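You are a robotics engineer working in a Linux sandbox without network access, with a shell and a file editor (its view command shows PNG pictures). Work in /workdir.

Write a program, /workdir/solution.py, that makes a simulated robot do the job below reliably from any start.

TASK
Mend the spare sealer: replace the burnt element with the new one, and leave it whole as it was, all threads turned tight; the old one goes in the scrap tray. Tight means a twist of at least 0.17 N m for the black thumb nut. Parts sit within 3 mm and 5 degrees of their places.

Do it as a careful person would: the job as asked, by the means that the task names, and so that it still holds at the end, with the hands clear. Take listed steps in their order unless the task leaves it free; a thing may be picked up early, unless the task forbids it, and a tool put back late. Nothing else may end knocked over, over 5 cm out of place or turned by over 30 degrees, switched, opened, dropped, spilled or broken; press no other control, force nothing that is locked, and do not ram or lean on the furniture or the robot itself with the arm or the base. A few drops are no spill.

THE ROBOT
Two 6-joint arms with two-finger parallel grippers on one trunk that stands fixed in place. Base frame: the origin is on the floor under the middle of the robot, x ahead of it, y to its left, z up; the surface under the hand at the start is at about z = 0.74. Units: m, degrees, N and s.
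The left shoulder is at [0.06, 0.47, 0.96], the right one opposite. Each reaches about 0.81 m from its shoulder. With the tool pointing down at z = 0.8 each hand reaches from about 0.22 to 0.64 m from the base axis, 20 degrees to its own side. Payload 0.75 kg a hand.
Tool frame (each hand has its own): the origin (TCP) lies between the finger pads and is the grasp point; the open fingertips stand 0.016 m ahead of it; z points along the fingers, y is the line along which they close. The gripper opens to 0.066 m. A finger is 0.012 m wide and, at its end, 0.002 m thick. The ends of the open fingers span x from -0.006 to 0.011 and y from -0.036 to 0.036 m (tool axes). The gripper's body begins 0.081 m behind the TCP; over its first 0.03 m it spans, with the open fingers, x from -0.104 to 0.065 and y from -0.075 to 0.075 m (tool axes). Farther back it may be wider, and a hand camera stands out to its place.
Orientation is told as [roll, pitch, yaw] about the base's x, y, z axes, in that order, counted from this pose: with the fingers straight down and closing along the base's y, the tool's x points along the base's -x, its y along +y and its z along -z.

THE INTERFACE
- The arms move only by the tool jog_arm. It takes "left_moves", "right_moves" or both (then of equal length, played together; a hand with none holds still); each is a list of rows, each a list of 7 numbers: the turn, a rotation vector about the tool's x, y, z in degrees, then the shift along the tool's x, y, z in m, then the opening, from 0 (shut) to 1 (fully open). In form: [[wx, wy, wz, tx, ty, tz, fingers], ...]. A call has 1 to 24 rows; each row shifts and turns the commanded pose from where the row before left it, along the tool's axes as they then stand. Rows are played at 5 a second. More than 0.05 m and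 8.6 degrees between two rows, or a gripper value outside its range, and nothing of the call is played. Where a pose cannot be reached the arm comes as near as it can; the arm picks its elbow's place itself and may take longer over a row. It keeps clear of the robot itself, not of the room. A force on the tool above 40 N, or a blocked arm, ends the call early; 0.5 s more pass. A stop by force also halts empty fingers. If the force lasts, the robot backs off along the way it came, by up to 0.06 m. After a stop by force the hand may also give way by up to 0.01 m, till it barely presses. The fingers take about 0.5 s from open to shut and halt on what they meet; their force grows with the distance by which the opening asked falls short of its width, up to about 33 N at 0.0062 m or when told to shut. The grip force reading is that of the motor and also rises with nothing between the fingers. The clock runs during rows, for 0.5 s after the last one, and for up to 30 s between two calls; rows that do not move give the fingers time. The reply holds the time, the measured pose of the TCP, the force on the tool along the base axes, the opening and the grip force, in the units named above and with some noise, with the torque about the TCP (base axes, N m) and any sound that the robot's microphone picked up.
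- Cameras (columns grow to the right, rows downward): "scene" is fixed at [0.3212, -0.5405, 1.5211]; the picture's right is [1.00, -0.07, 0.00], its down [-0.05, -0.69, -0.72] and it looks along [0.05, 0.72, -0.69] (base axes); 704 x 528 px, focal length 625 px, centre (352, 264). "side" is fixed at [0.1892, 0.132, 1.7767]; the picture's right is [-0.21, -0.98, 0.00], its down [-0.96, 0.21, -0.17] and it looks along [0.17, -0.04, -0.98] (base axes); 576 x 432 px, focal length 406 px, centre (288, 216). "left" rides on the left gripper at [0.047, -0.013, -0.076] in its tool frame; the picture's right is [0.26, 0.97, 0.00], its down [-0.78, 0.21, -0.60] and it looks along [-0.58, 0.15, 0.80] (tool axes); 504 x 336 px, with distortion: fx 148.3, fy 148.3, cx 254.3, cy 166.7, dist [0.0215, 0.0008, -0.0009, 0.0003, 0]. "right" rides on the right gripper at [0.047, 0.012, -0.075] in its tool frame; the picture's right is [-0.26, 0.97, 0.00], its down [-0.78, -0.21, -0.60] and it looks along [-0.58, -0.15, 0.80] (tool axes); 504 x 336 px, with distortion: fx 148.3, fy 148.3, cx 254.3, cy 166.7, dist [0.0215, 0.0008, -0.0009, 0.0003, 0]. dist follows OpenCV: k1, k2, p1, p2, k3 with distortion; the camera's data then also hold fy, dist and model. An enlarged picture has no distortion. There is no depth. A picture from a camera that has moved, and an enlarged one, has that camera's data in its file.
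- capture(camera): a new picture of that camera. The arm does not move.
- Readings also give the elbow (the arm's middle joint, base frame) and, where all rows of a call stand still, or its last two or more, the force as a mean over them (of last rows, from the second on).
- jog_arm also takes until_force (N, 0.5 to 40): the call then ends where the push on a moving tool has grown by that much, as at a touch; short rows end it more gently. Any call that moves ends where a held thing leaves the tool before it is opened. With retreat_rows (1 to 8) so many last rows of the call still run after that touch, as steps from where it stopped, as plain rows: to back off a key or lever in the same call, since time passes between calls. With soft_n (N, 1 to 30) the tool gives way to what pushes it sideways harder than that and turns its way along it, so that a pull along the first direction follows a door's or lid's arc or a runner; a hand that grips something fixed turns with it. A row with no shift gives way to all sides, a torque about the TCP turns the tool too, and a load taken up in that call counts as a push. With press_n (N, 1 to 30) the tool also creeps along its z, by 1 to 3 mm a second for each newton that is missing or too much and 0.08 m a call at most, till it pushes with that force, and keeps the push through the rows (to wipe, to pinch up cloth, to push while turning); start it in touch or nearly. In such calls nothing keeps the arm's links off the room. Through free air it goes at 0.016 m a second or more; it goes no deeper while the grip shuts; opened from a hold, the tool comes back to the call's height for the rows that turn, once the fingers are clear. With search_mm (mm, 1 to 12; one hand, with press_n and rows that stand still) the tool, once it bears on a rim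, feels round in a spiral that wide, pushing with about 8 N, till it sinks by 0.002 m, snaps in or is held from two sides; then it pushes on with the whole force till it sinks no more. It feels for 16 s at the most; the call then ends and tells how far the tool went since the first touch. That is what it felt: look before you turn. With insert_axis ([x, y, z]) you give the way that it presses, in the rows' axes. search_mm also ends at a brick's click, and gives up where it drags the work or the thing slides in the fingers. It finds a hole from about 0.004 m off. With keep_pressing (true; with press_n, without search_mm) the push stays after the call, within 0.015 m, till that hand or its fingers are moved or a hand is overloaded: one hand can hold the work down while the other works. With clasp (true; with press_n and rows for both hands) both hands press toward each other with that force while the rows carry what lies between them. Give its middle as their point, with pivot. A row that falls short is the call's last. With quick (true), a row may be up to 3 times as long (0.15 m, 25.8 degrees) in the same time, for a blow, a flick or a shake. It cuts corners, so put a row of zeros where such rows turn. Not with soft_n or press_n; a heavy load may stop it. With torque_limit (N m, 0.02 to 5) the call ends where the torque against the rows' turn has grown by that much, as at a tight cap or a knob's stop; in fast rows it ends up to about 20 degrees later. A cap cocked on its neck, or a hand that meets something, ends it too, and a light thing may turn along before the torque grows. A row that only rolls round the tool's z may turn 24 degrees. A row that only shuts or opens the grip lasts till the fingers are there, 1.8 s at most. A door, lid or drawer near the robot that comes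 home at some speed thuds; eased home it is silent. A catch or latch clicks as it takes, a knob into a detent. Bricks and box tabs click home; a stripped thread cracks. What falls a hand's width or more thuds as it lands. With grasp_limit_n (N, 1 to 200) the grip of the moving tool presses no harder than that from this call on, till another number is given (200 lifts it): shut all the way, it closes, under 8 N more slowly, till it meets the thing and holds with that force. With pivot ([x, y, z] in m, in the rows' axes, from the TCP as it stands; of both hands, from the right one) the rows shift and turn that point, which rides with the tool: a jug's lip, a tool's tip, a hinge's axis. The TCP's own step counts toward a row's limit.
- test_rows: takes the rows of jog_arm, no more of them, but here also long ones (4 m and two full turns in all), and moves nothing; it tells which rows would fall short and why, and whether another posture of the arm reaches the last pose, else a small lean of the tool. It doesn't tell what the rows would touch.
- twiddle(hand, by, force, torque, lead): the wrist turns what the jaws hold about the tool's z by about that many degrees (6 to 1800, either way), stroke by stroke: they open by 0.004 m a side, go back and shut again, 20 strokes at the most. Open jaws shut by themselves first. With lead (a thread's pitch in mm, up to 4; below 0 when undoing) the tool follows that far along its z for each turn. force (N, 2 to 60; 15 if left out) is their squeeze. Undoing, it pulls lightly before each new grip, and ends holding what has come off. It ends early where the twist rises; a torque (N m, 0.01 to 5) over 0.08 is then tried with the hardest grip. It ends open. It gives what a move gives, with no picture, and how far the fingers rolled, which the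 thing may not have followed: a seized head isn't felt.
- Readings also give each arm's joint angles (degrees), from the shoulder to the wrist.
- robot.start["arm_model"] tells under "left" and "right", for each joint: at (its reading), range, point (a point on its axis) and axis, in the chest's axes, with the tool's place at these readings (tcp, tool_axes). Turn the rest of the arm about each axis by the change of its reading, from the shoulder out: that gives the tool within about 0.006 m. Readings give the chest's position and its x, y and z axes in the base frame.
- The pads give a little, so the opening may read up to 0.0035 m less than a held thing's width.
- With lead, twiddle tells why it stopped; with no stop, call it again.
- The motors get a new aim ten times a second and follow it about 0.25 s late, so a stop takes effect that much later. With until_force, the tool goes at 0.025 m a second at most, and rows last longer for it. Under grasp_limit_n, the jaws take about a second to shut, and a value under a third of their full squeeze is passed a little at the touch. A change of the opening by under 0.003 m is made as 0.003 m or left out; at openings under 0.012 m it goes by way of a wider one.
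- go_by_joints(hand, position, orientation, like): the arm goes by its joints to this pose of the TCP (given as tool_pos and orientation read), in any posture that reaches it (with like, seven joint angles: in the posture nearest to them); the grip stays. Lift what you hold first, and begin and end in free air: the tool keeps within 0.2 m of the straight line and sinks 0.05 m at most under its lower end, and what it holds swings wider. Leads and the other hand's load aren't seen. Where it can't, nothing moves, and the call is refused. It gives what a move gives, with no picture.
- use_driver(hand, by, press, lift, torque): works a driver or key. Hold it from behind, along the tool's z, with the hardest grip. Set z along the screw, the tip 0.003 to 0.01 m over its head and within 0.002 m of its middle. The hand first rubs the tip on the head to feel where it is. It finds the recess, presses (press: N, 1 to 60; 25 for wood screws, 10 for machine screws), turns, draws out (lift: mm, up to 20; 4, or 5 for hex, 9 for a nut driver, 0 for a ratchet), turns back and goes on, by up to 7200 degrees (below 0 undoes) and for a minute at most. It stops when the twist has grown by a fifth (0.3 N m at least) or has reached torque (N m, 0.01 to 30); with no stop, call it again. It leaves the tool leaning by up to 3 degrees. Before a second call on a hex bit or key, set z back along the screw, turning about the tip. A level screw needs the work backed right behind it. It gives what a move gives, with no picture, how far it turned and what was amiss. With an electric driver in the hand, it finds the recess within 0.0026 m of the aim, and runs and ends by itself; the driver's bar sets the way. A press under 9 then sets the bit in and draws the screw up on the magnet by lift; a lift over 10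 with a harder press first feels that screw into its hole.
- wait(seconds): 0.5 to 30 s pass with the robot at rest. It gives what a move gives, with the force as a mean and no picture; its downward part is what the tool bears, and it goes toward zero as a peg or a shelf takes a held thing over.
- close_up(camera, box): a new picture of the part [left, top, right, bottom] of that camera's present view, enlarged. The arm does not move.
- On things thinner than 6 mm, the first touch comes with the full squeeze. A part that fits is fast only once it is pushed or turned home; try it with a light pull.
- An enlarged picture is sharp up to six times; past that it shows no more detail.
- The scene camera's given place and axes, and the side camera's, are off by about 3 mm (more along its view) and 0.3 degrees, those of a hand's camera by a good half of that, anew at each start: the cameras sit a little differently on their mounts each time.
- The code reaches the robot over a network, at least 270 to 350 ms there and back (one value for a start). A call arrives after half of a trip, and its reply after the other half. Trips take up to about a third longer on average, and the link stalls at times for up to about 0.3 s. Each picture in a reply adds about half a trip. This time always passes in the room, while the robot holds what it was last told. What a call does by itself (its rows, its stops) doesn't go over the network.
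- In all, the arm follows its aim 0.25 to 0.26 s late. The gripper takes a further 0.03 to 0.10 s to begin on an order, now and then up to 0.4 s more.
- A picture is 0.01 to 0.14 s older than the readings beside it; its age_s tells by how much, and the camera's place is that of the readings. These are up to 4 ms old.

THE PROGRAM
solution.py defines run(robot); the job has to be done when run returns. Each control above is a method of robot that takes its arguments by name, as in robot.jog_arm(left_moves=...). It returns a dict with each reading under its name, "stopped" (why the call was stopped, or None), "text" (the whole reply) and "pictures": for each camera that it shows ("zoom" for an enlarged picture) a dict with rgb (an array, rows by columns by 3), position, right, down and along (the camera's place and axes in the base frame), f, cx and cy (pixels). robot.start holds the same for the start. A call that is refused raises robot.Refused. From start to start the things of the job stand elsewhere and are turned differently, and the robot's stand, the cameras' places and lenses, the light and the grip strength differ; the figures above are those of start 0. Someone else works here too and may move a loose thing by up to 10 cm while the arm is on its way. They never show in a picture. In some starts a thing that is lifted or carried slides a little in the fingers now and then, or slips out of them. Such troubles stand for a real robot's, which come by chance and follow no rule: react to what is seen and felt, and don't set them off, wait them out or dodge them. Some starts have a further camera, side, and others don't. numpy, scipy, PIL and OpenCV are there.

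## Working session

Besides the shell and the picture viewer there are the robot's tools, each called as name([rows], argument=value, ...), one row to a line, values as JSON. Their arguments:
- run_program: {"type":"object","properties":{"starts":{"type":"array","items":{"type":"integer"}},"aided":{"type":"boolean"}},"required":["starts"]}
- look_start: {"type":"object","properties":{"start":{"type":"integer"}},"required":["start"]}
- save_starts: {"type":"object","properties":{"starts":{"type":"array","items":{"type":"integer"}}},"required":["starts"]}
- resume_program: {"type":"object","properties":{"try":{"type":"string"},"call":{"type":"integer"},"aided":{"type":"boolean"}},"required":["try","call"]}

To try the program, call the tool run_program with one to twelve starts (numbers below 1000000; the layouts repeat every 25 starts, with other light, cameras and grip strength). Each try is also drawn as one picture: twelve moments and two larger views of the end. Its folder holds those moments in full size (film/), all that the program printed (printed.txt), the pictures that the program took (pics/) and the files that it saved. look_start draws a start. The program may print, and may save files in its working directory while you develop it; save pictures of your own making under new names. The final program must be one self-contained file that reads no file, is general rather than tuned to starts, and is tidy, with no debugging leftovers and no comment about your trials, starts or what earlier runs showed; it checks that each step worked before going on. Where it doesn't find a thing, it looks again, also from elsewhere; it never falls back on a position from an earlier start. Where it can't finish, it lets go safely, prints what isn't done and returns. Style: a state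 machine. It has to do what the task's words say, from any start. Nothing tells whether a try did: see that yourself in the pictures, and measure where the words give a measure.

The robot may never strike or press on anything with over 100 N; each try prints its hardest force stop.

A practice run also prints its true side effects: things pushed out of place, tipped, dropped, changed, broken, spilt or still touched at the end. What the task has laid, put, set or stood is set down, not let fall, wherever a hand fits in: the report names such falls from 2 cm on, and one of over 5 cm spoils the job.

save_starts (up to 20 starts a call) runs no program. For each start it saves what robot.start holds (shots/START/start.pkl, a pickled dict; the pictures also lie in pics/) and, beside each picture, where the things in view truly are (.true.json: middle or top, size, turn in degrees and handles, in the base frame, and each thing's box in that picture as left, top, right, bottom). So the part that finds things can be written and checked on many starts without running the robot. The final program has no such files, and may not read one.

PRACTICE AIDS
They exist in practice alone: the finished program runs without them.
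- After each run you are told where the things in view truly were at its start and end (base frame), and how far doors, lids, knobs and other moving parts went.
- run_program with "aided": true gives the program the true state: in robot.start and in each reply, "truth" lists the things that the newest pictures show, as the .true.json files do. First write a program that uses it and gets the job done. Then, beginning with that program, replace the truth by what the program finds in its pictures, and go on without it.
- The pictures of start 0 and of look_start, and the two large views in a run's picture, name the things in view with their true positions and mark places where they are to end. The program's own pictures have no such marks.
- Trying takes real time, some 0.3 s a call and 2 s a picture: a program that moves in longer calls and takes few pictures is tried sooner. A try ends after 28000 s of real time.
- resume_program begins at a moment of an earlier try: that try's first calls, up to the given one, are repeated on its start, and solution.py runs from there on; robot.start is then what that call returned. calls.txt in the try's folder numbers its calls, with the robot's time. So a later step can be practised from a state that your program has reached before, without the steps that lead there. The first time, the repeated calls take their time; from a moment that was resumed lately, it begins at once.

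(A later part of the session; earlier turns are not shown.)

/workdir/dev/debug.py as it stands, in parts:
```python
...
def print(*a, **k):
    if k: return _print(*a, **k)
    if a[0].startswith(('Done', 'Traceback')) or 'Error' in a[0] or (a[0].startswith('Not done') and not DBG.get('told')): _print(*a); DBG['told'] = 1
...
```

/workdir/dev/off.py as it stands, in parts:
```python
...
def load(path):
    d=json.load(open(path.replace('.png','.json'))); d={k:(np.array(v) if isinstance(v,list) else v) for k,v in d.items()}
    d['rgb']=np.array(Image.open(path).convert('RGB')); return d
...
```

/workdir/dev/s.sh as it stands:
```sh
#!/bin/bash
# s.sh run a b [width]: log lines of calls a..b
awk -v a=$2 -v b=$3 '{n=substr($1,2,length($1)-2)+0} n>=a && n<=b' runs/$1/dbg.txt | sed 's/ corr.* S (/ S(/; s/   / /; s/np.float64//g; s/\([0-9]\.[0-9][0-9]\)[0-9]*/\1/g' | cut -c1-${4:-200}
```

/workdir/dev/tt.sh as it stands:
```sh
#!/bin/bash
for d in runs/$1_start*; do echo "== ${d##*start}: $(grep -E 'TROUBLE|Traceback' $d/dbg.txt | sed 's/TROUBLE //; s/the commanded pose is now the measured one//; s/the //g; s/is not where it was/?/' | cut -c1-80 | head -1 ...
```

run_program(starts=[37,38,39,40,41,42,43,44,45,46,47,48])

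```text
start 37: the program ran to its end; ended at 1629 s after 889 calls; force stops 0; side effects: none; picture: runs/027_start37/film.png
truly, at the start (base frame, m): spare sealer middle [0.478, -0.098, 0.796], turned -99.0 degrees; new element middle [0.311, -0.044, 0.758], turned -99.0 degrees; jaw cover middle [0.474, -0.122, 0.802], turned -99.0 degrees; black thumb nut middle [0.489, -0.024, 0.814], turned -99.0 degrees; black thumb nut middle [0.459, -0.221, 0.814], turned -99.0 degrees; scrap tray top [0.592, -0.139, 0.744], turned -100.0 degrees; spare sealer arm middle [0.508, 0.101, 0.985], turned to 115.0 degrees (shut 0.0, open 115.0); strip rest middle [0.355, -0.05, 0.748], turned -99.0 degrees; folded red t-shirt middle [0.423, -0.39, 0.771], turned -99.0 degrees; folded grey t-shirt middle [0.421, -0.386, 0.75], turned -101.0 degrees; scrap tray middle [0.592, -0.139, 0.753], turned -100.0 degrees
truly, at the end (base frame, m): spare sealer middle [0.477, -0.098, 0.796], turned -99.0 degrees; new element middle [0.473, -0.122, 0.802], turned -100.0 degrees; jaw cover middle [0.472, -0.122, 0.802], turned -99.0 degrees; black thumb nut middle [0.49, -0.024, 0.814], turned 138.0 degrees; black thumb nut middle [0.457, -0.221, 0.814], turned -105.0 degrees; burnt element middle [0.551, -0.143, 0.746], turned -98.0 degrees; scrap tray top [0.551, -0.134, 0.744], turned -99.0 degrees; yellow t-shirt middle [0.304, -0.612, 0.77], its own corners (two of the hem, then the upper outer ends) [[0.231, -0.578, 0.742], [0.288, -0.638, 0.744], [0.277, -0.694, 0.741], [0.265, -0.514, 0.741]], the middle of its top edge [0.396, -0.653, 0.749], 17% lying open; folded red t-shirt middle [0.423, -0.39, 0.771], turned -99.0 degrees; folded grey t-shirt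 middle [0.421, -0.386, 0.75], turned -101.0 degrees
truly, parts that move: spare sealer arm turns from 0 (shut) to 115 (open) degrees: 115 at the start, 115 to 115 on the way, 115 at the end
Done: the new element is in, the cover is on, both nuts are tight and the old element is in the tray.

start 38: the program ran to its end; ended at 1909 s after 1092 calls; force stops 0; side effects: none; picture: runs/027_start38/film.png
truly, at the start (base frame, m): spare sealer middle [0.464, -0.011, 0.796], turned -93.0 degrees; new element middle [0.306, 0.062, 0.758], turned -97.0 degrees; jaw cover middle [0.463, -0.036, 0.802], turned -93.0 degrees; black thumb nut middle [0.468, 0.064, 0.814], turned -93.0 degrees; black thumb nut middle [0.458, -0.136, 0.814], turned -93.0 degrees; burnt element middle [0.463, -0.036, 0.802], turned -93.0 degrees; scrap tray top [0.584, -0.063, 0.744], turned -94.0 degrees; spare sealer arm middle [0.474, 0.19, 0.985], turned to 115.0 degrees (shut 0.0, open 115.0); strip rest middle [0.35, 0.056, 0.748], turned -97.0 degrees; folded red t-shirt middle [0.443, -0.33, 0.771], turned -93.0 degrees; folded grey t-shirt middle [0.441, -0.326, 0.75], turned -95.0 degrees; scrap tray middle [0.584, -0.063, 0.753], turned -94.0 degrees
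truly, at the end (base frame, m): spare sealer middle [0.461, -0.013, 0.796], turned -93.0 degrees; new element middle [0.46, -0.039, 0.802], turned -93.0 degrees; jaw cover middle [0.46, -0.038, 0.802], turned -93.0 degrees; black thumb nut middle [0.464, 0.062, 0.814], turned -115.0 degrees; black thumb nut middle [0.455, -0.138, 0.814], turned 161.0 degrees; burnt element middle [0.545, -0.068, 0.746], turned -92.0 degrees; scrap tray top [0.542, -0.061, 0.744], turned -95.0 degrees; yellow t-shirt middle [0.348, -0.563, 0.77], its own corners (two of the hem, then the upper outer ends) [[0.272, -0.537, 0.742], [0.335, -0.591, 0.744], [0.331, -0.648, 0.741], [0.299, -0.471, 0.741]], the middle of its top edge [0.445, -0.595, 0.749], 17% lying open; folded red t-shirt middle [0.443, -0.33, 0.771], turned -93.0 degrees; folded grey t-shirt middle [0.441, -0.326, 0.75], turned -95.0 degrees; spare sealer arm middle [0.47, 0.188, 0.985], turned to 115.0 degrees (shut 0.0, open 115.0)
truly, parts that move: spare sealer arm turns from 0 (shut) to 115 (open) degrees: 115 at the start, 115 to 115 on the way, 115 at the end
Done: the new element is in, the cover is on, both nuts are tight and the old element is in the tray.

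start 39: the program ran to its end; ended at 1755 s after 879 calls; force stops 0; side effects: none; picture: runs/027_start39/film.png
truly, at the start (base frame, m): spare sealer middle [0.473, 0.106, 0.796], turned -77.0 degrees; new element middle [0.306, -0.031, 0.758], turned -79.0 degrees; jaw cover middle [0.478, 0.081, 0.802], turned -77.0 degrees; black thumb nut middle [0.456, 0.179, 0.814], turned -77.0 degrees; black thumb nut middle [0.5, -0.016, 0.814], turned -77.0 degrees; burnt element middle [0.478, 0.081, 0.802], turned -77.0 degrees; scrap tray top [0.588, 0.085, 0.744], turned -80.0 degrees; spare sealer arm middle [0.429, 0.302, 0.985], turned to 115.0 degrees (shut 0.0, open 115.0); strip rest middle [0.35, -0.023, 0.748], turned -79.0 degrees; scrap tray middle [0.588, 0.085, 0.753], turned -80.0 degrees; folded red t-shirt middle [0.518, -0.209, 0.771], turned -78.0 degrees; folded grey t-shirt middle [0.514, -0.206, 0.75], turned -81.0 degrees
truly, at the end (base frame, m): spare sealer middle [0.47, 0.105, 0.796], turned -78.0 degrees; new element middle [0.476, 0.08, 0.802], turned -78.0 degrees; jaw cover middle [0.475, 0.08, 0.802], turned -78.0 degrees; black thumb nut middle [0.454, 0.179, 0.814], turned 111.0 degrees; black thumb nut middle [0.496, -0.017, 0.814], turned 127.0 degrees; burnt element middle [0.559, 0.095, 0.746], turned -78.0 degrees; scrap tray top [0.554, 0.08, 0.744], turned -76.0 degrees; spare sealer arm middle [0.428, 0.302, 0.985], turned to 115.0 degrees (shut 0.0, open 115.0); yellow t-shirt middle [0.483, -0.459, 0.77], its own corners (two of the hem, then the upper outer ends) [[0.403, -0.452, 0.742], [0.477, -0.489, 0.744], [0.487, -0.545, 0.741], [0.413, -0.381, 0.741]], the middle of its top edge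 [0.584, -0.465, 0.749], 17% lying open
truly, parts that move: spare sealer arm turns from 0 (shut) to 115 (open) degrees: 115 at the start, 115 to 115 on the way, 115 at the end
Done: the new element is in, the cover is on, both nuts are tight and the old element is in the tray.

start 40: the program ran to its end; ended at 1678 s after 890 calls; force stops 0; side effects: none; picture: runs/027_start40/film.png
truly, at the start (base frame, m): spare sealer middle [0.51, -0.105, 0.796], turned -105.0 degrees; new element middle [0.317, -0.059, 0.758], turned -104.0 degrees; jaw cover middle [0.503, -0.13, 0.802], turned -105.0 degrees; black thumb nut middle [0.529, -0.033, 0.814], turned -105.0 degrees; black thumb nut middle [0.478, -0.226, 0.814], turned -105.0 degrees; scrap tray top [0.616, -0.156, 0.744], turned -103.0 degrees; folded red t-shirt middle [0.435, -0.398, 0.771], turned -102.0 degrees; folded grey t-shirt middle [0.433, -0.394, 0.75], turned -104.0 degrees; spare sealer arm middle [0.561, 0.089, 0.985], turned to 115.0 degrees (shut 0.0, open 115.0); strip rest middle [0.36, -0.07, 0.748], turned -104.0 degrees; yellow t-shirt middle [0.305, -0.614, 0.77], its own corners (two of the hem, then the upper outer ends) [[0.234, -0.576, 0.742], [0.288, -0.639, 0.744], [0.274, -0.695, 0.741], [0.271, -0.515, 0.741]], the middle of its top edge [0.395, -0.66, 0.749], 17% lying open; scrap tray middle [0.616, -0.156, 0.753], turned -103.0 degrees
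truly, at the end (base frame, m): spare sealer middle [0.506, -0.106, 0.796], turned -107.0 degrees; new element middle [0.5, -0.129, 0.802], turned -107.0 degrees; jaw cover middle [0.5, -0.13, 0.802], turned -107.0 degrees; black thumb nut middle [0.527, -0.034, 0.814], turned -147.0 degrees; black thumb nut middle [0.47, -0.226, 0.814], turned -100.0 degrees; burnt element middle [0.579, -0.15, 0.746], turned -106.0 degrees; scrap tray top [0.575, -0.148, 0.744], turned -108.0 degrees; yellow t-shirt middle [0.305, -0.614, 0.77], its own corners (two of the hem, then the upper outer ends) [[0.234, -0.576, 0.742], [0.288, -0.639, 0.744], [0.274, -0.695, 0.741], [0.271, -0.515, 0.741]], the middle of its top edge [0.395, -0.66, 0.749], 17% lying open; folded red t-shirt middle [0.435, -0.398, 0.771], turned -102.0 degrees; folded grey t-shirt middle [0.433, -0.394, 0.75], turned -104.0 degrees
truly, parts that move: spare sealer arm turns from 0 (shut) to 115 (open) degrees: 115 at the start, 115 to 115 on the way, 115 at the end
Done: the new element is in, the cover is on, both nuts are tight and the old element is in the tray.

start 41: the program ran to its end; ended at 1623 s after 897 calls; force stops 0; side effects: none; picture: runs/027_start41/film.png
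truly, at the start (base frame, m): spare sealer middle [0.485, -0.094, 0.796], turned -99.0 degrees; new element middle [0.31, -0.111, 0.758], turned -99.0 degrees; jaw cover middle [0.481, -0.118, 0.802], turned -99.0 degrees; black thumb nut middle [0.496, -0.019, 0.814], turned -99.0 degrees; black thumb nut middle [0.467, -0.217, 0.814], turned -99.0 degrees; burnt element middle [0.481, -0.118, 0.802], turned -99.0 degrees; scrap tray top [0.605, -0.129, 0.744], turned -95.0 degrees; spare sealer arm middle [0.515, 0.105, 0.985], turned to 115.0 degrees (shut 0.0, open 115.0); folded red t-shirt middle [0.459, -0.394, 0.771], turned -94.0 degrees; strip rest middle [0.354, -0.118, 0.748], turned -99.0 degrees; folded grey t-shirt middle [0.456, -0.39, 0.75], turned -96.0 degrees; scrap tray middle [0.605, -0.129, 0.753], turned -95.0 degrees; yellow t-shirt middle [0.359, -0.625, 0.77], its own corners (two of the hem, then the upper outer ends) [[0.283, -0.597, 0.742], [0.345, -0.652, 0.744], [0.339, -0.709, 0.741], [0.312, -0.531, 0.741]], the middle of its top edge [0.454, -0.658, 0.749], 17% lying open
truly, at the end (base frame, m): spare sealer middle [0.481, -0.095, 0.796], turned -99.0 degrees; new element middle [0.477, -0.119, 0.802], turned -100.0 degrees; jaw cover middle [0.478, -0.119, 0.802], turned -99.0 degrees; black thumb nut middle [0.493, -0.021, 0.814], turned 97.0 degrees; black thumb nut middle [0.461, -0.218, 0.814], turned -98.0 degrees; burnt element middle [0.568, -0.139, 0.746], turned -107.0 degrees; scrap tray top [0.568, -0.128, 0.744], turned -102.0 degrees; yellow t-shirt middle [0.359, -0.625, 0.77], its own corners (two of the hem, then the upper outer ends) [[0.283, -0.597, 0.742], [0.345, -0.652, 0.744], [0.339, -0.709, 0.741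], [0.312, -0.531, 0.741]], the middle of its top edge [0.454, -0.658, 0.749], 17% lying open; folded red t-shirt middle [0.459, -0.394, 0.771], turned -94.0 degrees; folded grey t-shirt middle [0.456, -0.39, 0.75], turned -96.0 degrees
truly, parts that move: spare sealer arm turns from 0 (shut) to 115 (open) degrees: 115 at the start, 115 to 115 on the way, 115 at the end
Done: the new element is in, the cover is on, both nuts are tight and the old element is in the tray.

start 42: the program ran to its end; ended at 1676 s after 880 calls; force stops 0; side effects: none; picture: runs/027_start42/film.png
truly, at the start (base frame, m): spare sealer middle [0.449, 0.113, 0.796], turned -75.0 degrees; new element middle [0.287, 0.084, 0.758], turned -73.0 degrees; jaw cover middle [0.456, 0.089, 0.802], turned -75.0 degrees; black thumb nut middle [0.43, 0.186, 0.814], turned -75.0 degrees; black thumb nut middle [0.482, -0.008, 0.814], turned -75.0 degrees; scrap tray top [0.557, 0.109, 0.744], turned -77.0 degrees; spare sealer arm middle [0.397, 0.307, 0.985], turned to 115.0 degrees (shut 0.0, open 115.0); folded red t-shirt middle [0.501, -0.188, 0.771], turned -75.0 degrees; strip rest middle [0.329, 0.097, 0.748], turned -73.0 degrees; folded grey t-shirt middle [0.498, -0.185, 0.75], turned -78.0 degrees; scrap tray middle [0.557, 0.109, 0.753], turned -77.0 degrees; yellow t-shirt middle [0.48, -0.439, 0.77], its own corners (two of the hem, then the upper outer ends) [[0.399, -0.437, 0.742], [0.476, -0.469, 0.744], [0.488, -0.525, 0.741], [0.406, -0.365, 0.741]], the middle of its top edge [0.581, -0.44, 0.749], 17% lying open
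truly, at the end (base frame, m): spare sealer middle [0.447, 0.113, 0.796], turned -75.0 degrees; new element middle [0.453, 0.088, 0.802], turned -75.0 degrees; jaw cover middle [0.453, 0.088, 0.802], turned -75.0 degrees; black thumb nut middle [0.428, 0.185, 0.814], turned -60.0 degrees; black thumb nut middle [0.479, -0.008, 0.814], turned -78.0 degrees; burnt element middle [0.529, 0.1, 0.746], turned -73.0 degrees; scrap tray top [0.527, 0.103, 0.744], turned -75.0 degrees; spare sealer arm middle [0.396, 0.307, 0.985], turned to 115.0 degrees (shut 0.0, open 115.0); yellow t-shirt middle [0.48, -0.439, 0.77], its own corners (two of the hem, then the upper outer ends) [[0.399, -0.437, 0.742], [0.476, -0.469, 0.744], [0.488, -0.525, 0.741], [0.406, -0.365, 0.741]], the middle of its top edge [0.581, -0.44, 0.749], 17% lying open
truly, parts that move: spare sealer arm turns from 0 (shut) to 115 (open) degrees: 115 at the start, 115 to 115 on the way, 115 at the end
Done: the new element is in, the cover is on, both nuts are tight and the old element is in the tray.

start 43: the program ran to its end; ended at 1643 s after 887 calls; force stops 0; side effects: none; picture: runs/027_start43/film.png
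truly, at the start (base frame, m): spare sealer middle [0.517, 0.137, 0.796], turned -92.0 degrees; new element middle [0.342, 0.089, 0.758], turned -94.0 degrees; jaw cover middle [0.516, 0.112, 0.802], turned -92.0 degrees; black thumb nut middle [0.519, 0.212, 0.814], turned -92.0 degrees; black thumb nut middle [0.512, 0.012, 0.814], turned -92.0 degrees; burnt element middle [0.516, 0.112, 0.802], turned -92.0 degrees; scrap tray top [0.625, 0.097, 0.744], turned -87.0 degrees; spare sealer arm middle [0.524, 0.337, 0.985], turned to 115.0 degrees (shut 0.0, open 115.0); strip rest middle [0.386, 0.086, 0.748], turned -94.0 degrees; folded red t-shirt middle [0.516, -0.184, 0.771], turned -86.0 degrees; folded grey t-shirt middle [0.513, -0.181, 0.75], turned -89.0 degrees; scrap tray middle [0.625, 0.097, 0.753], turned -87.0 degrees
truly, at the end (base frame, m): spare sealer middle [0.511, 0.138, 0.796], turned -93.0 degrees; new element middle [0.511, 0.113, 0.802], turned -93.0 degrees; jaw cover middle [0.51, 0.113, 0.802], turned -94.0 degrees; black thumb nut middle [0.516, 0.213, 0.814], turned -46.0 degrees; black thumb nut middle [0.504, 0.013, 0.814], turned 147.0 degrees; burnt element middle [0.631, 0.102, 0.746], turned -92.0 degrees; scrap tray top [0.625, 0.097, 0.744], turned -87.0 degrees; yellow t-shirt middle [0.449, -0.427, 0.77], its own corners (two of the hem, then the upper outer ends) [[0.37, -0.41, 0.742], [0.439, -0.456, 0.744], [0.441, -0.513, 0.741], [0.389, -0.341, 0.741]], the middle of its top edge [0.548, -0.447, 0.749], 17% lying open; spare sealer arm middle [0.523, 0.338, 0.985], turned to 115.0 degrees (shut 0.0, open 115.0)
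truly, parts that move: spare sealer arm turns from 0 (shut) to 115 (open) degrees: 115 at the start, 115 to 115 on the way, 115 at the end
Done: the new element is in, the cover is on, both nuts are tight and the old element is in the tray.

start 44: the program ran to its end; ended at 1879 s after 1011 calls; force stops 0; side effects: none; picture: runs/027_start44/film.png
truly, at the start (base frame, m): spare sealer middle [0.481, 0.085, 0.796], turned -88.0 degrees; new element middle [0.316, 0.038, 0.758], turned -97.0 degrees; jaw cover middle [0.482, 0.06, 0.802], turned -88.0 degrees; black thumb nut middle [0.478, 0.16, 0.814], turned -88.0 degrees; black thumb nut middle [0.486, -0.04, 0.814], turned -88.0 degrees; burnt element middle [0.482, 0.06, 0.802], turned -88.0 degrees; scrap tray top [0.611, 0.066, 0.744], turned -88.0 degrees; spare sealer arm middle [0.474, 0.286, 0.985], turned to 115.0 degrees (shut 0.0, open 115.0); strip rest middle [0.36, 0.032, 0.748], turned -97.0 degrees; folded red t-shirt middle [0.497, -0.214, 0.771], turned -87.0 degrees; folded grey t-shirt middle [0.494, -0.21, 0.75], turned -90.0 degrees; scrap tray middle [0.611, 0.066, 0.753], turned -88.0 degrees
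truly, at the end (base frame, m): spare sealer middle [0.481, 0.086, 0.796], turned -87.0 degrees; new element middle [0.482, 0.061, 0.802], turned -87.0 degrees; jaw cover middle [0.483, 0.062, 0.802], turned -88.0 degrees; black thumb nut middle [0.477, 0.161, 0.814], turned -14.0 degrees; black thumb nut middle [0.486, -0.039, 0.814], turned 41.0 degrees; burnt element middle [0.622, 0.08, 0.746], turned -86.0 degrees; scrap tray top [0.611, 0.066, 0.744], turned -88.0 degrees; yellow t-shirt middle [0.425, -0.456, 0.77], its own corners (two of the hem, then the upper outer ends) [[0.347, -0.437, 0.742], [0.415, -0.484, 0.744], [0.415, -0.541, 0.741], [0.367, -0.368, 0.741]], the middle of its top edge [0.524, -0.477, 0.749], 17% lying open; spare sealer arm middle [0.472, 0.286, 0.985], turned to 115.0 degrees (shut 0.0, open 115.0)
truly, parts that move: spare sealer arm turns from 0 (shut) to 115 (open) degrees: 115 at the start, 115 to 115 on the way, 115 at the end
Done: the new element is in, the cover is on, both nuts are tight and the old element is in the tray.

start 45: the program ran to its end; ended at 1626 s after 894 calls; force stops 0; side effects: none; picture: runs/027_start45/film.png
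truly, at the start (base frame, m): spare sealer middle [0.444, -0.043, 0.796], turned -91.0 degrees; new element middle [0.287, -0.011, 0.758], turned -90.0 degrees; jaw cover middle [0.444, -0.068, 0.802], turned -91.0 degrees; black thumb nut middle [0.446, 0.032, 0.814], turned -91.0 degrees; black thumb nut middle [0.441, -0.168, 0.814], turned -91.0 degrees; burnt element middle [0.444, -0.068, 0.802], turned -91.0 degrees; scrap tray top [0.569, -0.095, 0.744], turned -91.0 degrees; spare sealer arm middle [0.448, 0.158, 0.985], turned to 115.0 degrees (shut 0.0, open 115.0); strip rest middle [0.331, -0.011, 0.748], turned -90.0 degrees; folded red t-shirt middle [0.443, -0.37, 0.771], turned -89.0 degrees; folded grey t-shirt middle [0.441, -0.366, 0.75], turned -92.0 degrees; scrap tray middle [0.569, -0.095, 0.753], turned -91.0 degrees
truly, at the end (base frame, m): spare sealer middle [0.441, -0.044, 0.796], turned -92.0 degrees; new element middle [0.441, -0.069, 0.802], turned -92.0 degrees; jaw cover middle [0.441, -0.069, 0.802], turned -92.0 degrees; black thumb nut middle [0.444, 0.031, 0.814], turned -105.0 degrees; black thumb nut middle [0.436, -0.169, 0.814], turned -22.0 degrees; burnt element middle [0.528, -0.099, 0.746], turned -96.0 degrees; scrap tray top [0.528, -0.096, 0.744], turned -94.0 degrees; yellow t-shirt middle [0.362, -0.608, 0.77], its own corners (two of the hem, then the upper outer ends) [[0.284, -0.586, 0.742], [0.35, -0.636, 0.744], [0.349, -0.694, 0.741], [0.308, -0.518, 0.741]], the middle of its top edge [0.46, -0.634, 0.749], 17% lying open; folded red t-shirt middle [0.443, -0.37, 0.771], turned -89.0 degrees; folded grey t-shirt middle [0.441, -0.366, 0.75], turned -92.0 degrees; spare sealer arm middle [0.449, 0.157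, 0.985], turned to 115.0 degrees (shut 0.0, open 115.0)
truly, parts that move: spare sealer arm turns from 0 (shut) to 115 (open) degrees: 115 at the start, 115 to 115 on the way, 115 at the end
Done: the new element is in, the cover is on, both nuts are tight and the old element is in the tray.

start 46: the program ran to its end; ended at 1697 s after 855 calls; force stops 0; side effects: none; picture: runs/027_start46/film.png
truly, at the start (base frame, m): spare sealer middle [0.446, 0.055, 0.796], turned -77.0 degrees; new element middle [0.272, 0.035, 0.758], turned -81.0 degrees; jaw cover middle [0.451, 0.03, 0.802], turned -77.0 degrees; black thumb nut middle [0.429, 0.128, 0.814], turned -77.0 degrees; black thumb nut middle [0.474, -0.067, 0.814], turned -77.0 degrees; scrap tray top [0.56, 0.042, 0.744], turned -78.0 degrees; spare sealer arm middle [0.4, 0.25, 0.985], turned to 115.0 degrees (shut 0.0, open 115.0); strip rest middle [0.316, 0.042, 0.748], turned -81.0 degrees; scrap tray middle [0.56, 0.042, 0.753], turned -78.0 degrees; folded red t-shirt middle [0.5, -0.254, 0.771], turned -76.0 degrees; folded grey t-shirt middle [0.496, -0.251, 0.75], turned -79.0 degrees
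truly, at the end (base frame, m): spare sealer middle [0.441, 0.054, 0.796], turned -79.0 degrees; new element middle [0.446, 0.03, 0.802], turned -79.0 degrees; jaw cover middle [0.446, 0.03, 0.802], turned -78.0 degrees; black thumb nut middle [0.426, 0.128, 0.814], turned -32.0 degrees; black thumb nut middle [0.466, -0.068, 0.814], turned -60.0 degrees; burnt element middle [0.534, 0.048, 0.746], turned -78.0 degrees; scrap tray top [0.529, 0.036, 0.744], turned -75.0 degrees; spare sealer arm middle [0.401, 0.251, 0.985], turned to 115.0 degrees (shut 0.0, open 115.0); yellow t-shirt middle [0.473, -0.505, 0.77], its own corners (two of the hem, then the upper outer ends) [[0.393, -0.501, 0.742], [0.469, -0.535, 0.744], [0.48, -0.591, 0.741], [0.401, -0.43, 0.741]], the middle of its top edge [0.575, -0.508, 0.749], 17% lying open
truly, parts that move: spare sealer arm turns from 0 (shut) to 115 (open) degrees: 115 at the start, 115 to 115 on the way, 115 at the end
Done: the new element is in, the cover is on, both nuts are tight and the old element is in the tray.

start 47: the program ran to its end; ended at 1743 s after 979 calls; force stops 0; side effects: none; picture: runs/027_start47/film.png
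truly, at the start (base frame, m): spare sealer middle [0.482, -0.046, 0.796], turned -84.0 degrees; new element middle [0.298, 0.001, 0.758], turned -79.0 degrees; jaw cover middle [0.485, -0.071, 0.802], turned -84.0 degrees; black thumb nut middle [0.474, 0.029, 0.814], turned -84.0 degrees; black thumb nut middle [0.496, -0.17, 0.814], turned -84.0 degrees; burnt element middle [0.485, -0.071, 0.802], turned -84.0 degrees; scrap tray top [0.602, -0.052, 0.744], turned -83.0 degrees; spare sealer arm middle [0.461, 0.154, 0.985], turned to 115.0 degrees (shut 0.0, open 115.0); strip rest middle [0.341, 0.01, 0.748], turned -79.0 degrees; folded red t-shirt middle [0.515, -0.341, 0.771], turned -82.0 degrees; scrap tray middle [0.602, -0.052, 0.753], turned -83.0 degrees; folded grey t-shirt middle [0.512, -0.338, 0.75], turned -84.0 degrees
truly, at the end (base frame, m): spare sealer middle [0.481, -0.048, 0.796], turned -84.0 degrees; new element middle [0.483, -0.072, 0.802], turned -84.0 degrees; jaw cover middle [0.484, -0.073, 0.802], turned -84.0 degrees; black thumb nut middle [0.473, 0.027, 0.814], turned -89.0 degrees; black thumb nut middle [0.493, -0.172, 0.814], turned -22.0 degrees; burnt element middle [0.571, -0.068, 0.746], turned -84.0 degrees; scrap tray top [0.564, -0.059, 0.744], turned -88.0 degrees; yellow t-shirt middle [0.466, -0.589, 0.77], its own corners (two of the hem, then the upper outer ends) [[0.387, -0.577, 0.742], [0.459, -0.618, 0.744], [0.465, -0.675, 0.741], [0.4, -0.507, 0.741]], the middle of its top edge [0.567, -0.601, 0.749], 17% lying open; folded red t-shirt middle [0.515, -0.341, 0.771], turned -82.0 degrees; folded grey t-shirt middle [0.512, -0.338, 0.75], turned -84.0 degrees; spare sealer arm middle [0.461, 0.152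, 0.985], turned to 115.0 degrees (shut 0.0, open 115.0)
truly, parts that move: spare sealer arm turns from 0 (shut) to 115 (open) degrees: 115 at the start, 115 to 115 on the way, 115 at the end
Done: the new element is in, the cover is on, both nuts are tight and the old element is in the tray.

start 48: the program ran to its end; ended at 1704 s after 961 calls; force stops 0; side effects: none; picture: runs/027_start48/film.png
truly, at the start (base frame, m): spare sealer middle [0.472, -0.059, 0.796], turned -98.0 degrees; new element middle [0.302, -0.011, 0.758], turned -113.0 degrees; jaw cover middle [0.468, -0.084, 0.802], turned -98.0 degrees; black thumb nut middle [0.482, 0.015, 0.814], turned -98.0 degrees; black thumb nut middle [0.454, -0.183, 0.814], turned -98.0 degrees; scrap tray top [0.584, -0.108, 0.744], turned -98.0 degrees; spare sealer arm middle [0.5, 0.14, 0.985], turned to 115.0 degrees (shut 0.0, open 115.0); strip rest middle [0.342, -0.028, 0.748], turned -113.0 degrees; folded red t-shirt middle [0.425, -0.365, 0.771], turned -97.0 degrees; folded grey t-shirt middle [0.422, -0.361, 0.75], turned -99.0 degrees; scrap tray middle [0.584, -0.108, 0.753], turned -98.0 degrees; yellow t-shirt middle [0.313, -0.591, 0.77], its own corners (two of the hem, then the upper outer ends) [[0.239, -0.56, 0.742], [0.298, -0.618, 0.744], [0.29, -0.674, 0.741], [0.271, -0.495, 0.741]], the middle of its top edge [0.407, -0.629, 0.749], 17% lying open; sealer leaflet middle [0.776, -0.132, 0.873], turned -90.0 degrees
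truly, at the end (base frame, m): spare sealer middle [0.469, -0.06, 0.796], turned -99.0 degrees; new element middle [0.466, -0.084, 0.802], turned -99.0 degrees; jaw cover middle [0.465, -0.085, 0.802], turned -99.0 degrees; black thumb nut middle [0.481, 0.014, 0.814], turned -113.0 degrees; black thumb nut middle [0.45, -0.183, 0.814], turned 153.0 degrees; burnt element middle [0.542, -0.111, 0.746], turned -98.0 degrees; scrap tray top [0.544, -0.104, 0.744], turned -102.0 degrees; yellow t-shirt middle [0.313, -0.591, 0.77], its own corners (two of the hem, then the upper outer ends) [[0.239, -0.56, 0.742], [0.298, -0.618, 0.744], [0.29, -0.674, 0.741], [0.271, -0.495, 0.741]], the middle of its top edge [0.407, -0.629, 0.749], 17% lying open; folded red t-shirt middle [0.425, -0.365, 0.771], turned -97.0 degrees; folded grey t-shirt middle [0.422, -0.361, 0.75], turned -99.0 degrees
truly, parts that move: spare sealer arm turns from 0 (shut) to 115 (open) degrees: 115 at the start, 115 to 115 on the way, 115 at the end
Done: the new element is in, the cover is on, both nuts are tight and the old element is in the tray.
```

```bash
cd /workdir && dev/tt.sh 027; for d in runs/027_start*; do echo "${d##*start}: $(grep -E '^\[[0-9]+\] tighten' $d/dbg.txt | grep False | awk '{printf "%s/%s/%s ", $3,$6,$8}')"; done
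```

```text
== 37: [721] front nut ?|
== 38: [491] new element did not go onto its studs|[537] new element did not go onto its studs|[538] left hand cannot bring new element to sealer|[691] rear nut did not go onto its studs|
== 39: [696] front nut ?|
== 40: 
== 41: 
== 42: 
== 43: 
== 44: [542] left hand was stopped in row 22 (left hand): held thing left tool; |
== 45: 
== 46: [344] left hand was stopped in row 6 (left hand): held thing left tool; |
== 47: 
== 48: [489] new element did not go onto its studs|
37: 5.99/67.12/0.024 6.15/66.78/0.084 5.83/67.07/-0.080 6.06/67.01/-0.019 
38: 5.87/67.44/-0.042 5.97/67.16/0.047 6.04/60.08/-0.009 6.06/59.24/0.020 
39: 5.90/67.37/-0.086 5.94/67.35/0.016 5.90/66.80/-0.080 6.04/66.68/-0.087 
40: 5.83/66.95/-0.024 6.04/66.86/0.021 5.83/66.58/0.010 6.06/66.62/-0.061 
41: 5.83/67.13/0.038 5.97/66.39/0.038 5.83/66.59/0.030 6.02/66.52/-0.010 
42: 5.94/67.70/0.019 6.04/67.03/0.031 5.83/66.44/-0.129 5.99/66.17/0.041 
43: 5.90/66.67/0.008 6.01/66.64/-0.146 5.90/66.25/0.059 6.01/66.20/0.018 
44: 5.99/67.21/0.027 6.08/67.50/0.027 5.83/66.63/-0.211 6.11/66.14/-0.223 
45: 5.87/66.38/-0.155 5.99/66.86/0.017 6.04/65.92/-0.019 6.06/65.95/-0.110 
46: 5.90/67.15/-0.127 5.94/67.35/-0.026 6.04/67.25/-0.180 6.08/67.10/-0.149 
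47: 6.04/66.77/0.021 6.16/66.81/-0.079 6.04/67.18/0.041 6.06/66.87/-0.060 
48: 5.87/66.07/-0.078 6.06/66.38/0.056 6.04/66.19/-0.020 6.06/66.00/-0.040 
```

View /workdir/runs/027_start41/film.png

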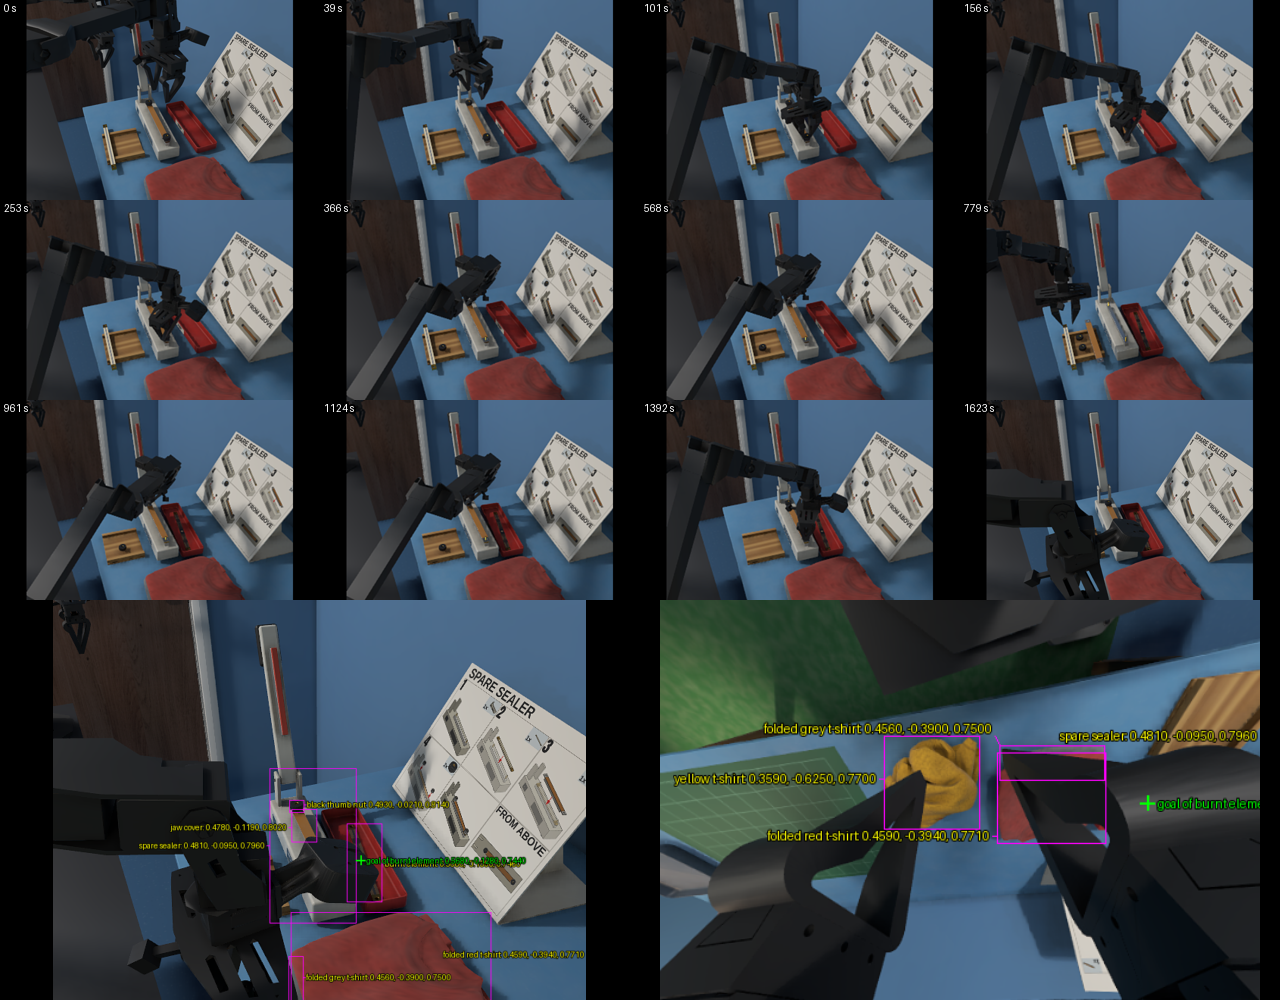

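```bash
cd /workdir && grep -l torque dev/*.py; cat > /tmp/t.py <<'E'
import pickle,sys,numpy as np
np.set_printoptions(precision=2,suppress=True)
for run in sys.argv[1:]:
    log=pickle.load(open(f'runs/{run}/log.pkl','rb'))[0]; prev=None; L=[]
    for k,c,arg,r in log:
        if 'torque_limit' in arg:
            h=[x for x in arg if x.endswith('moves')][0][:-6]
            L.append((k,len(arg[h+'_moves']),'roll %.0f'%(r[h+'_joint angles'][-1]-prev[h+'_joint angles'][-1]),prev[h+'_wrist_torque'],r[h+'_wrist_torque'],r[h+'_grasp_force'],(r['stopped'] or '')[:150]))
        if c!='close_up': prev=r
    print(run); [print(*l) for l in L[-5:]]
E
python /tmp/t.py 027_start44 027_start41; dev/s.sh 027_start38 470 580 130 | grep -v -E "track|sight" | head -60
```

```text
dev/base.py
dev/e10.py
dev/e4.py
dev/e6.py
dev/e7.py
dev/l.py
dev/mock.py
dev/x2.py
027_start44
973 1 roll 0 [-0.1, 0.26, 0.05] [-0.27, 0.47, 0.04] 31.5 
982 24 roll 166 [-0.3, 0.13, -0.08] [0.41, -0.08, 0.18] 32.3 
983 1 roll 0 [0.41, -0.08, 0.18] [0.29, 0.02, 0.08] 32.3 
990 24 roll 114 [-0.04, -0.05, -0.13] [-0.33, -0.08, -0.42] 31.4 stopped in row 17 (right hand): the torque grew by the amount asked; the commanded pose is now the measured one
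1002 24 roll 42 [-0.25, 0.33, 0.16] [-0.05, -0.08, -0.44] 32.5 stopped in row 8 (right hand): the torque grew by the amount asked; the commanded pose is now the measured one
027_start41
866 5 roll 25 [0.19, -0.13, 0.15] [0.08, 0.03, 0.08] 32.7 
874 24 roll 150 [0.05, 0.24, 0.08] [0.05, 0.33, 0.1] 32.6 
875 5 roll 24 [0.05, 0.33, 0.1] [-0.22, 0.37, 0.22] 32.9 
882 24 roll 69 [-0.04, -0.02, -0.09] [0.15, -0.14, -0.24] 33.2 stopped in row 12 (right hand): the torque grew by the amount asked; the commanded pose is now the measured one
889 24 roll 8 [-0.18, 0.18, -0.16] [-0.01, -0.11, -0.23] 32.8 stopped in row 3 (right hand): the torque grew by the amount asked; the commanded pose is now the measured one
[471] see new element held True 0.94 297 n0/1 moved (-0.4 -0.3 0.1 0.3 -0.0 0.1) sd (0.0 0.1 0.1) onS (0.4 0.3 134.3)
[476] see new element held True 0.91 287 n0/1 moved (-0.0 0.2 -0.3 -0.3 -0.1 -0.1) sd (0.0 0.1 0.1) onS (0.2 -1.0 85.1)
[481] see new element held True 0.91 284 n0/1 moved (0.2 0.1 -0.1 0.1 -0.0 0.1) sd (0.0 0.1 0.1) onS (-0.5 0.5 82.5)
[481] hover ((1.38), (23.31))
[487] see new element held True 0.91 285 n0/1 moved (0.1 -0.1 0.2 -0.0 -0.0 -0.0) sd (0.0 0.1 0.1) onS (0.5 0.3 82.6)
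[487] hover ((0.37), (22.91))
[491] see new element held True 0.93 291 n0/1 moved (-0.1 -0.3 0.9 0.3 0.9 0.2) sd (0.0 0.1 0.1) onS (3.2 2.8 73.3)
[491] fit 3.55 17.39
[491] TROUBLE the new element did not go onto its studs
[491] STATE back_off [('new element', 'sealer')] t=858
[492] STATE fit [('new element', 'sealer')] t=862
[496] see new element held True 0.88 279 n0/1 moved (0.0 0.3 0.4 -0.3 0.2 -0.0) sd (0.1 0.1 0.1) onS (10.1 -31.2 123.7)
[501] see new element held True 0.88 278 n0/1 moved (-0.1 -0.1 -0.2 0.2 0.0 -0.0) sd (0.0 0.1 0.1) onS (1.2 3.4 89.0)
[509] see new element held True 0.90 280 n0/1 moved (0.3 0.3 -0.1 0.1 0.0 -0.0) sd (0.0 0.1 0.1) onS (-0.9 -0.6 82.2)
[509] hover ((1.04), (22.45))
[517] see new element held True 0.90 280 n0/1 moved (-0.1 -0.1 -0.1 -0.1 -0.0 -0.0) sd (0.0 0.1 0.1) onS (0.3 -0.9 81.1)
[517] hover ((1.50), (21.28))
[525] see new element held True 0.90 281 n0/1 moved (-0.2 0.1 -0.0 0.1 -0.0 0.0) sd (0.0 0.1 0.1) onS (1.5 1.2 83.4)
[525] hover ((2.51), (23.70))
[533] see new element held True 0.88 282 n0/1 moved (0.1 -0.4 0.2 -0.3 0.4 0.0) sd (0.0 0.1 0.1) onS (0.6 0.4 85.3)
[533] hover ((0.57), (26.24))
[537] see new element held True 0.96 304 n0/1 moved (0.3 0.5 4.1 0.1 5.5 -0.2) sd (0.1 0.0 0.1) onS (1.1 0.8 67.9)
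[537] fit 2.11 18.56
[537] TROUBLE the new element did not go onto its studs
[537] STATE back_off [('new element', 'sealer')] t=907
[538] STATE fit [('new element', 'sealer')] t=911
[538] TROUBLE the left hand cannot bring the new element to the sealer
[538] STATE back_off [('new element', 'sealer')] t=911
[538] STATE set_down [('new element', 'strip rest')] t=911
[542] see new element held True 0.97 296 n0/1 moved (-0.9 -0.1 -0.1 -0.0 0.1 0.1) sd (0.1 0.0 0.1) onS (-99.9 -154.2 136.7)
[547] see new element held True 0.96 290 n0/1 moved (0.4 -0.0 -1.2 0.1 -2.0 0.1) sd (0.0 0.0 0.1) onS (-93.2 -156.2 45.8)
[554] see new element  True 0.99 318 n0/1 moved (-0.2 0.0 -0.9 -0.1 0.5 -0.0) sd (0.2 0.1 0.6) onS (-92.8 -156.3 15.1)
[554] STATE take [('new element', 'sealer')] t=929
[560] see new element  True 0.91 288 n0/1 moved (-0.4 0.1 -0.9 0.0 -0.4 -0.0) sd (0.1 0.1 0.8) onS (-91.6 -155.6 15.1)
[565] see new element  True 0.96 324 n0/1 moved (0.9 -0.2 -0.8 0.2 -0.5 -0.1) sd (0.1 0.1 0.4) onS (-91.4 -156.4 15.2)
[573] see new element held True 0.95 264 n0/1 moved (-0.3 0.0 -0.1 0.1 0.4 0.3) sd (0.1 0.1 0.3) onS (-92.6 -155.7 89.9)
[573] STATE fit [('new element', 'sealer')] t=962
[577] see new element held True 0.93 251 n0/1 moved (0.5 0.2 -2.9 -0.2 -4.5 -0.2) sd (0.1 0.1 0.2) onS (-2.3 1.1 133.1)
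```

```bash
cd /workdir && cat dev/e10.py | head -40; cat dev/x2.py | head -30; grep -h "sound" runs/02[367]*/dbg.txt | sed 's/.*sound/sound/' | cut -c1-80 | sort | uniq -c; for d in runs/02[0-3]_start*; do n=$(grep -c "truth" $d/dbg.txt); echo -n "${d##runs/}:$n "; done
```

```text
import traceback
def home(arm): return pointing_down(np.array([0.25, 0.36 * arm.side, 1.0]), np.pi)
def whole(eye):
    return np.vstack([sealer_edges(eye)] + [placed(nut_edges, shift(s * STUD_X * MM, 0, NUT_SEAT * MM))(eye) for s in DBG['nuts']])
def run(robot):
  try:
    DBG['moves'] = 1; DBG['nuts'] = [-1, 1]
    link = Link(robot); arms = [Arm(link, h) for h in HANDS]; B = Bearings(arms); room = Room(B)
    for arm in arms:
        p = arm.pose[:3, 3]; arm.move(pointing_down(np.array([0.25, p[1], max(p[2], 0.98)]), np.pi), home(arm), pace=35)
    views = [link.picture(c, (0, 0) + size) for c, size in link.fixed.items()]
    S, score = locate(views, whole_sealer_pattern, (0.45, 0), (0.22, 0.35), np.arange(-135, -44, 3) * DEG); say(score, S[:2, 3], heading(S) / DEG)
    B.move_sealer(S)
    for arm in arms:
        S = B.sealer
        room.travel(arm, next(room.vantages(arm, apply(S, (0.02, 0, .05)), 0.25)))
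        say('mount', arm.fit_mount(), mmdeg(untwist(arm.mount @ inv(arm.told_mount))))
        views = arm.look()
        guess, score = locate(views, whole_sealer_pattern, S[:2, 3], (0.06, 0.06), heading(S) + np.arange(-12, 13, 2) * DEG); say('guess', score, mmdeg(untwist(inv(S) @ guess)))
        B.sight(arm, views, whole, guess)
        room.travel(arm, home(arm))
    for end in (1, -1):
        point = lambda z=0: apply(B.sealer, (end * STUD_X * MM, 0, (76.5 + z) * MM))
        merit, lean, yaws, arm = max(((*w, arm) for arm in arms for w in room.strokes(arm, point())), key=lambda w: w[0])
        say('plan', end, arm.hand, lean / DEG, yaws[[0, -1]] / DEG)
        at = lambda yaw, z=0: pointing_down(point(z), yaw, lean, NUT_GRIP)
        mid = yaws[len(yaws) // 2]
        room.travel(arm, room.standoff(arm, at(mid, 22)), 40); B.sight(arm, arm.look(), whole)
        room.travel(arm, at(mid, 22)); B.sight(arm, arm.look((point(), 3)), whole)
        arm.settle(at(mid, 20)); arm.move(at(mid), pace=5); say('settled', arm.settle(at(mid))); B.sight(arm, arm.look((point(), 3)), whole)
        DBG['nuts'].remove(end)
        arm.move(*[at(y) for y in yaws[len(yaws) // 2::-1]], opening=36); z = 0
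        def nut():
            arm.view((150, 90, 350, 223)); t = min(truth('nut'), key=lambda t: np.linalg.norm(t['centre'] - point())); return t['centre'], t['yaw'], t['tilt']
        def held(): return apply(inv(B.sealer), apply(arm.pose, NUT_GRIP)) / MM - (end * STUD_X, 0, 76.5)
        for stroke in range(24):
            arm.settle(at(yaws[0], z), within=1.2); h0 = held()
            arm.grip(0); h1 = held(); w = arm.width
            arm.move(*[at(y, z + 5 * k / len(yaws)) for k, y in enumerate(yaws)][1:], free=False); h2 = held()
            say('stroke', stroke, 'before', h0, 'gripped', h1, w, arm.reading('grasp_force'), 'after', h2, arm.width, 'F', arm.reading('contact_force'), 'T', arm.reading('wrist_torque'))
def tighten(self):
    nut = self.tasks[0][0]
    lean, yaws = self.prepare_turning(nut, -1)
    def one(tag, force):
        rose = self.stroke(nut, lean, yaws, force, -3); a = self.arm
        say('tighten', tag, force, f'z {nut.local[2, 3] / MM:.2f} rose {rose:.1f} roll {a.reading("wrist_torque") @ a.pose[:3, 2]:.3f}', a.reading('wrist_torque'), a.reading('contact_force'), a.reading('grasp_force'), f'{a.width:.1f}', 'lag', (a.aim - a.joints) / DEG)
        self.swing_back(nut, lean, yaws)
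    say('lean', lean / DEG, np.ptp(yaws) / DEG, self.arm.hand)
    for turns in np.arange(1, 7.0 * 2 * np.pi / np.ptp(yaws)) * np.ptp(yaws) / (2 * np.pi): one(f'{turns:.2f}', 8)
    for force in (5, 8, 11, 15, 20, 26, 200): one('end', force)
    self.rise()
    self.tight.append(nut)
Job.tighten = tighten; wrap('tighten')
020_start0:51 021_start0:48 021_start1:43 021_start10:31 021_start11:25 021_start2:38 021_start3:42 021_start4:28 021_start5:38 021_start6:51 021_start7:37 021_start8:21 021_start9:28 022_start25:36 022_start26:37 022_start27:25 022_start28:25 022_start29:25 022_start30:29 022_start31:37 022_start32:25 022_start33:21 022_start34:28 022_start35:28 022_start36:29 023_start25:46 023_start26:25 023_start31:34 023_start33:25 023_start35:25 023_start52:25 023_start53:25 023_start54:27 023_start55:27 023_start57:25 023_start59:41 023_start61:25 
```

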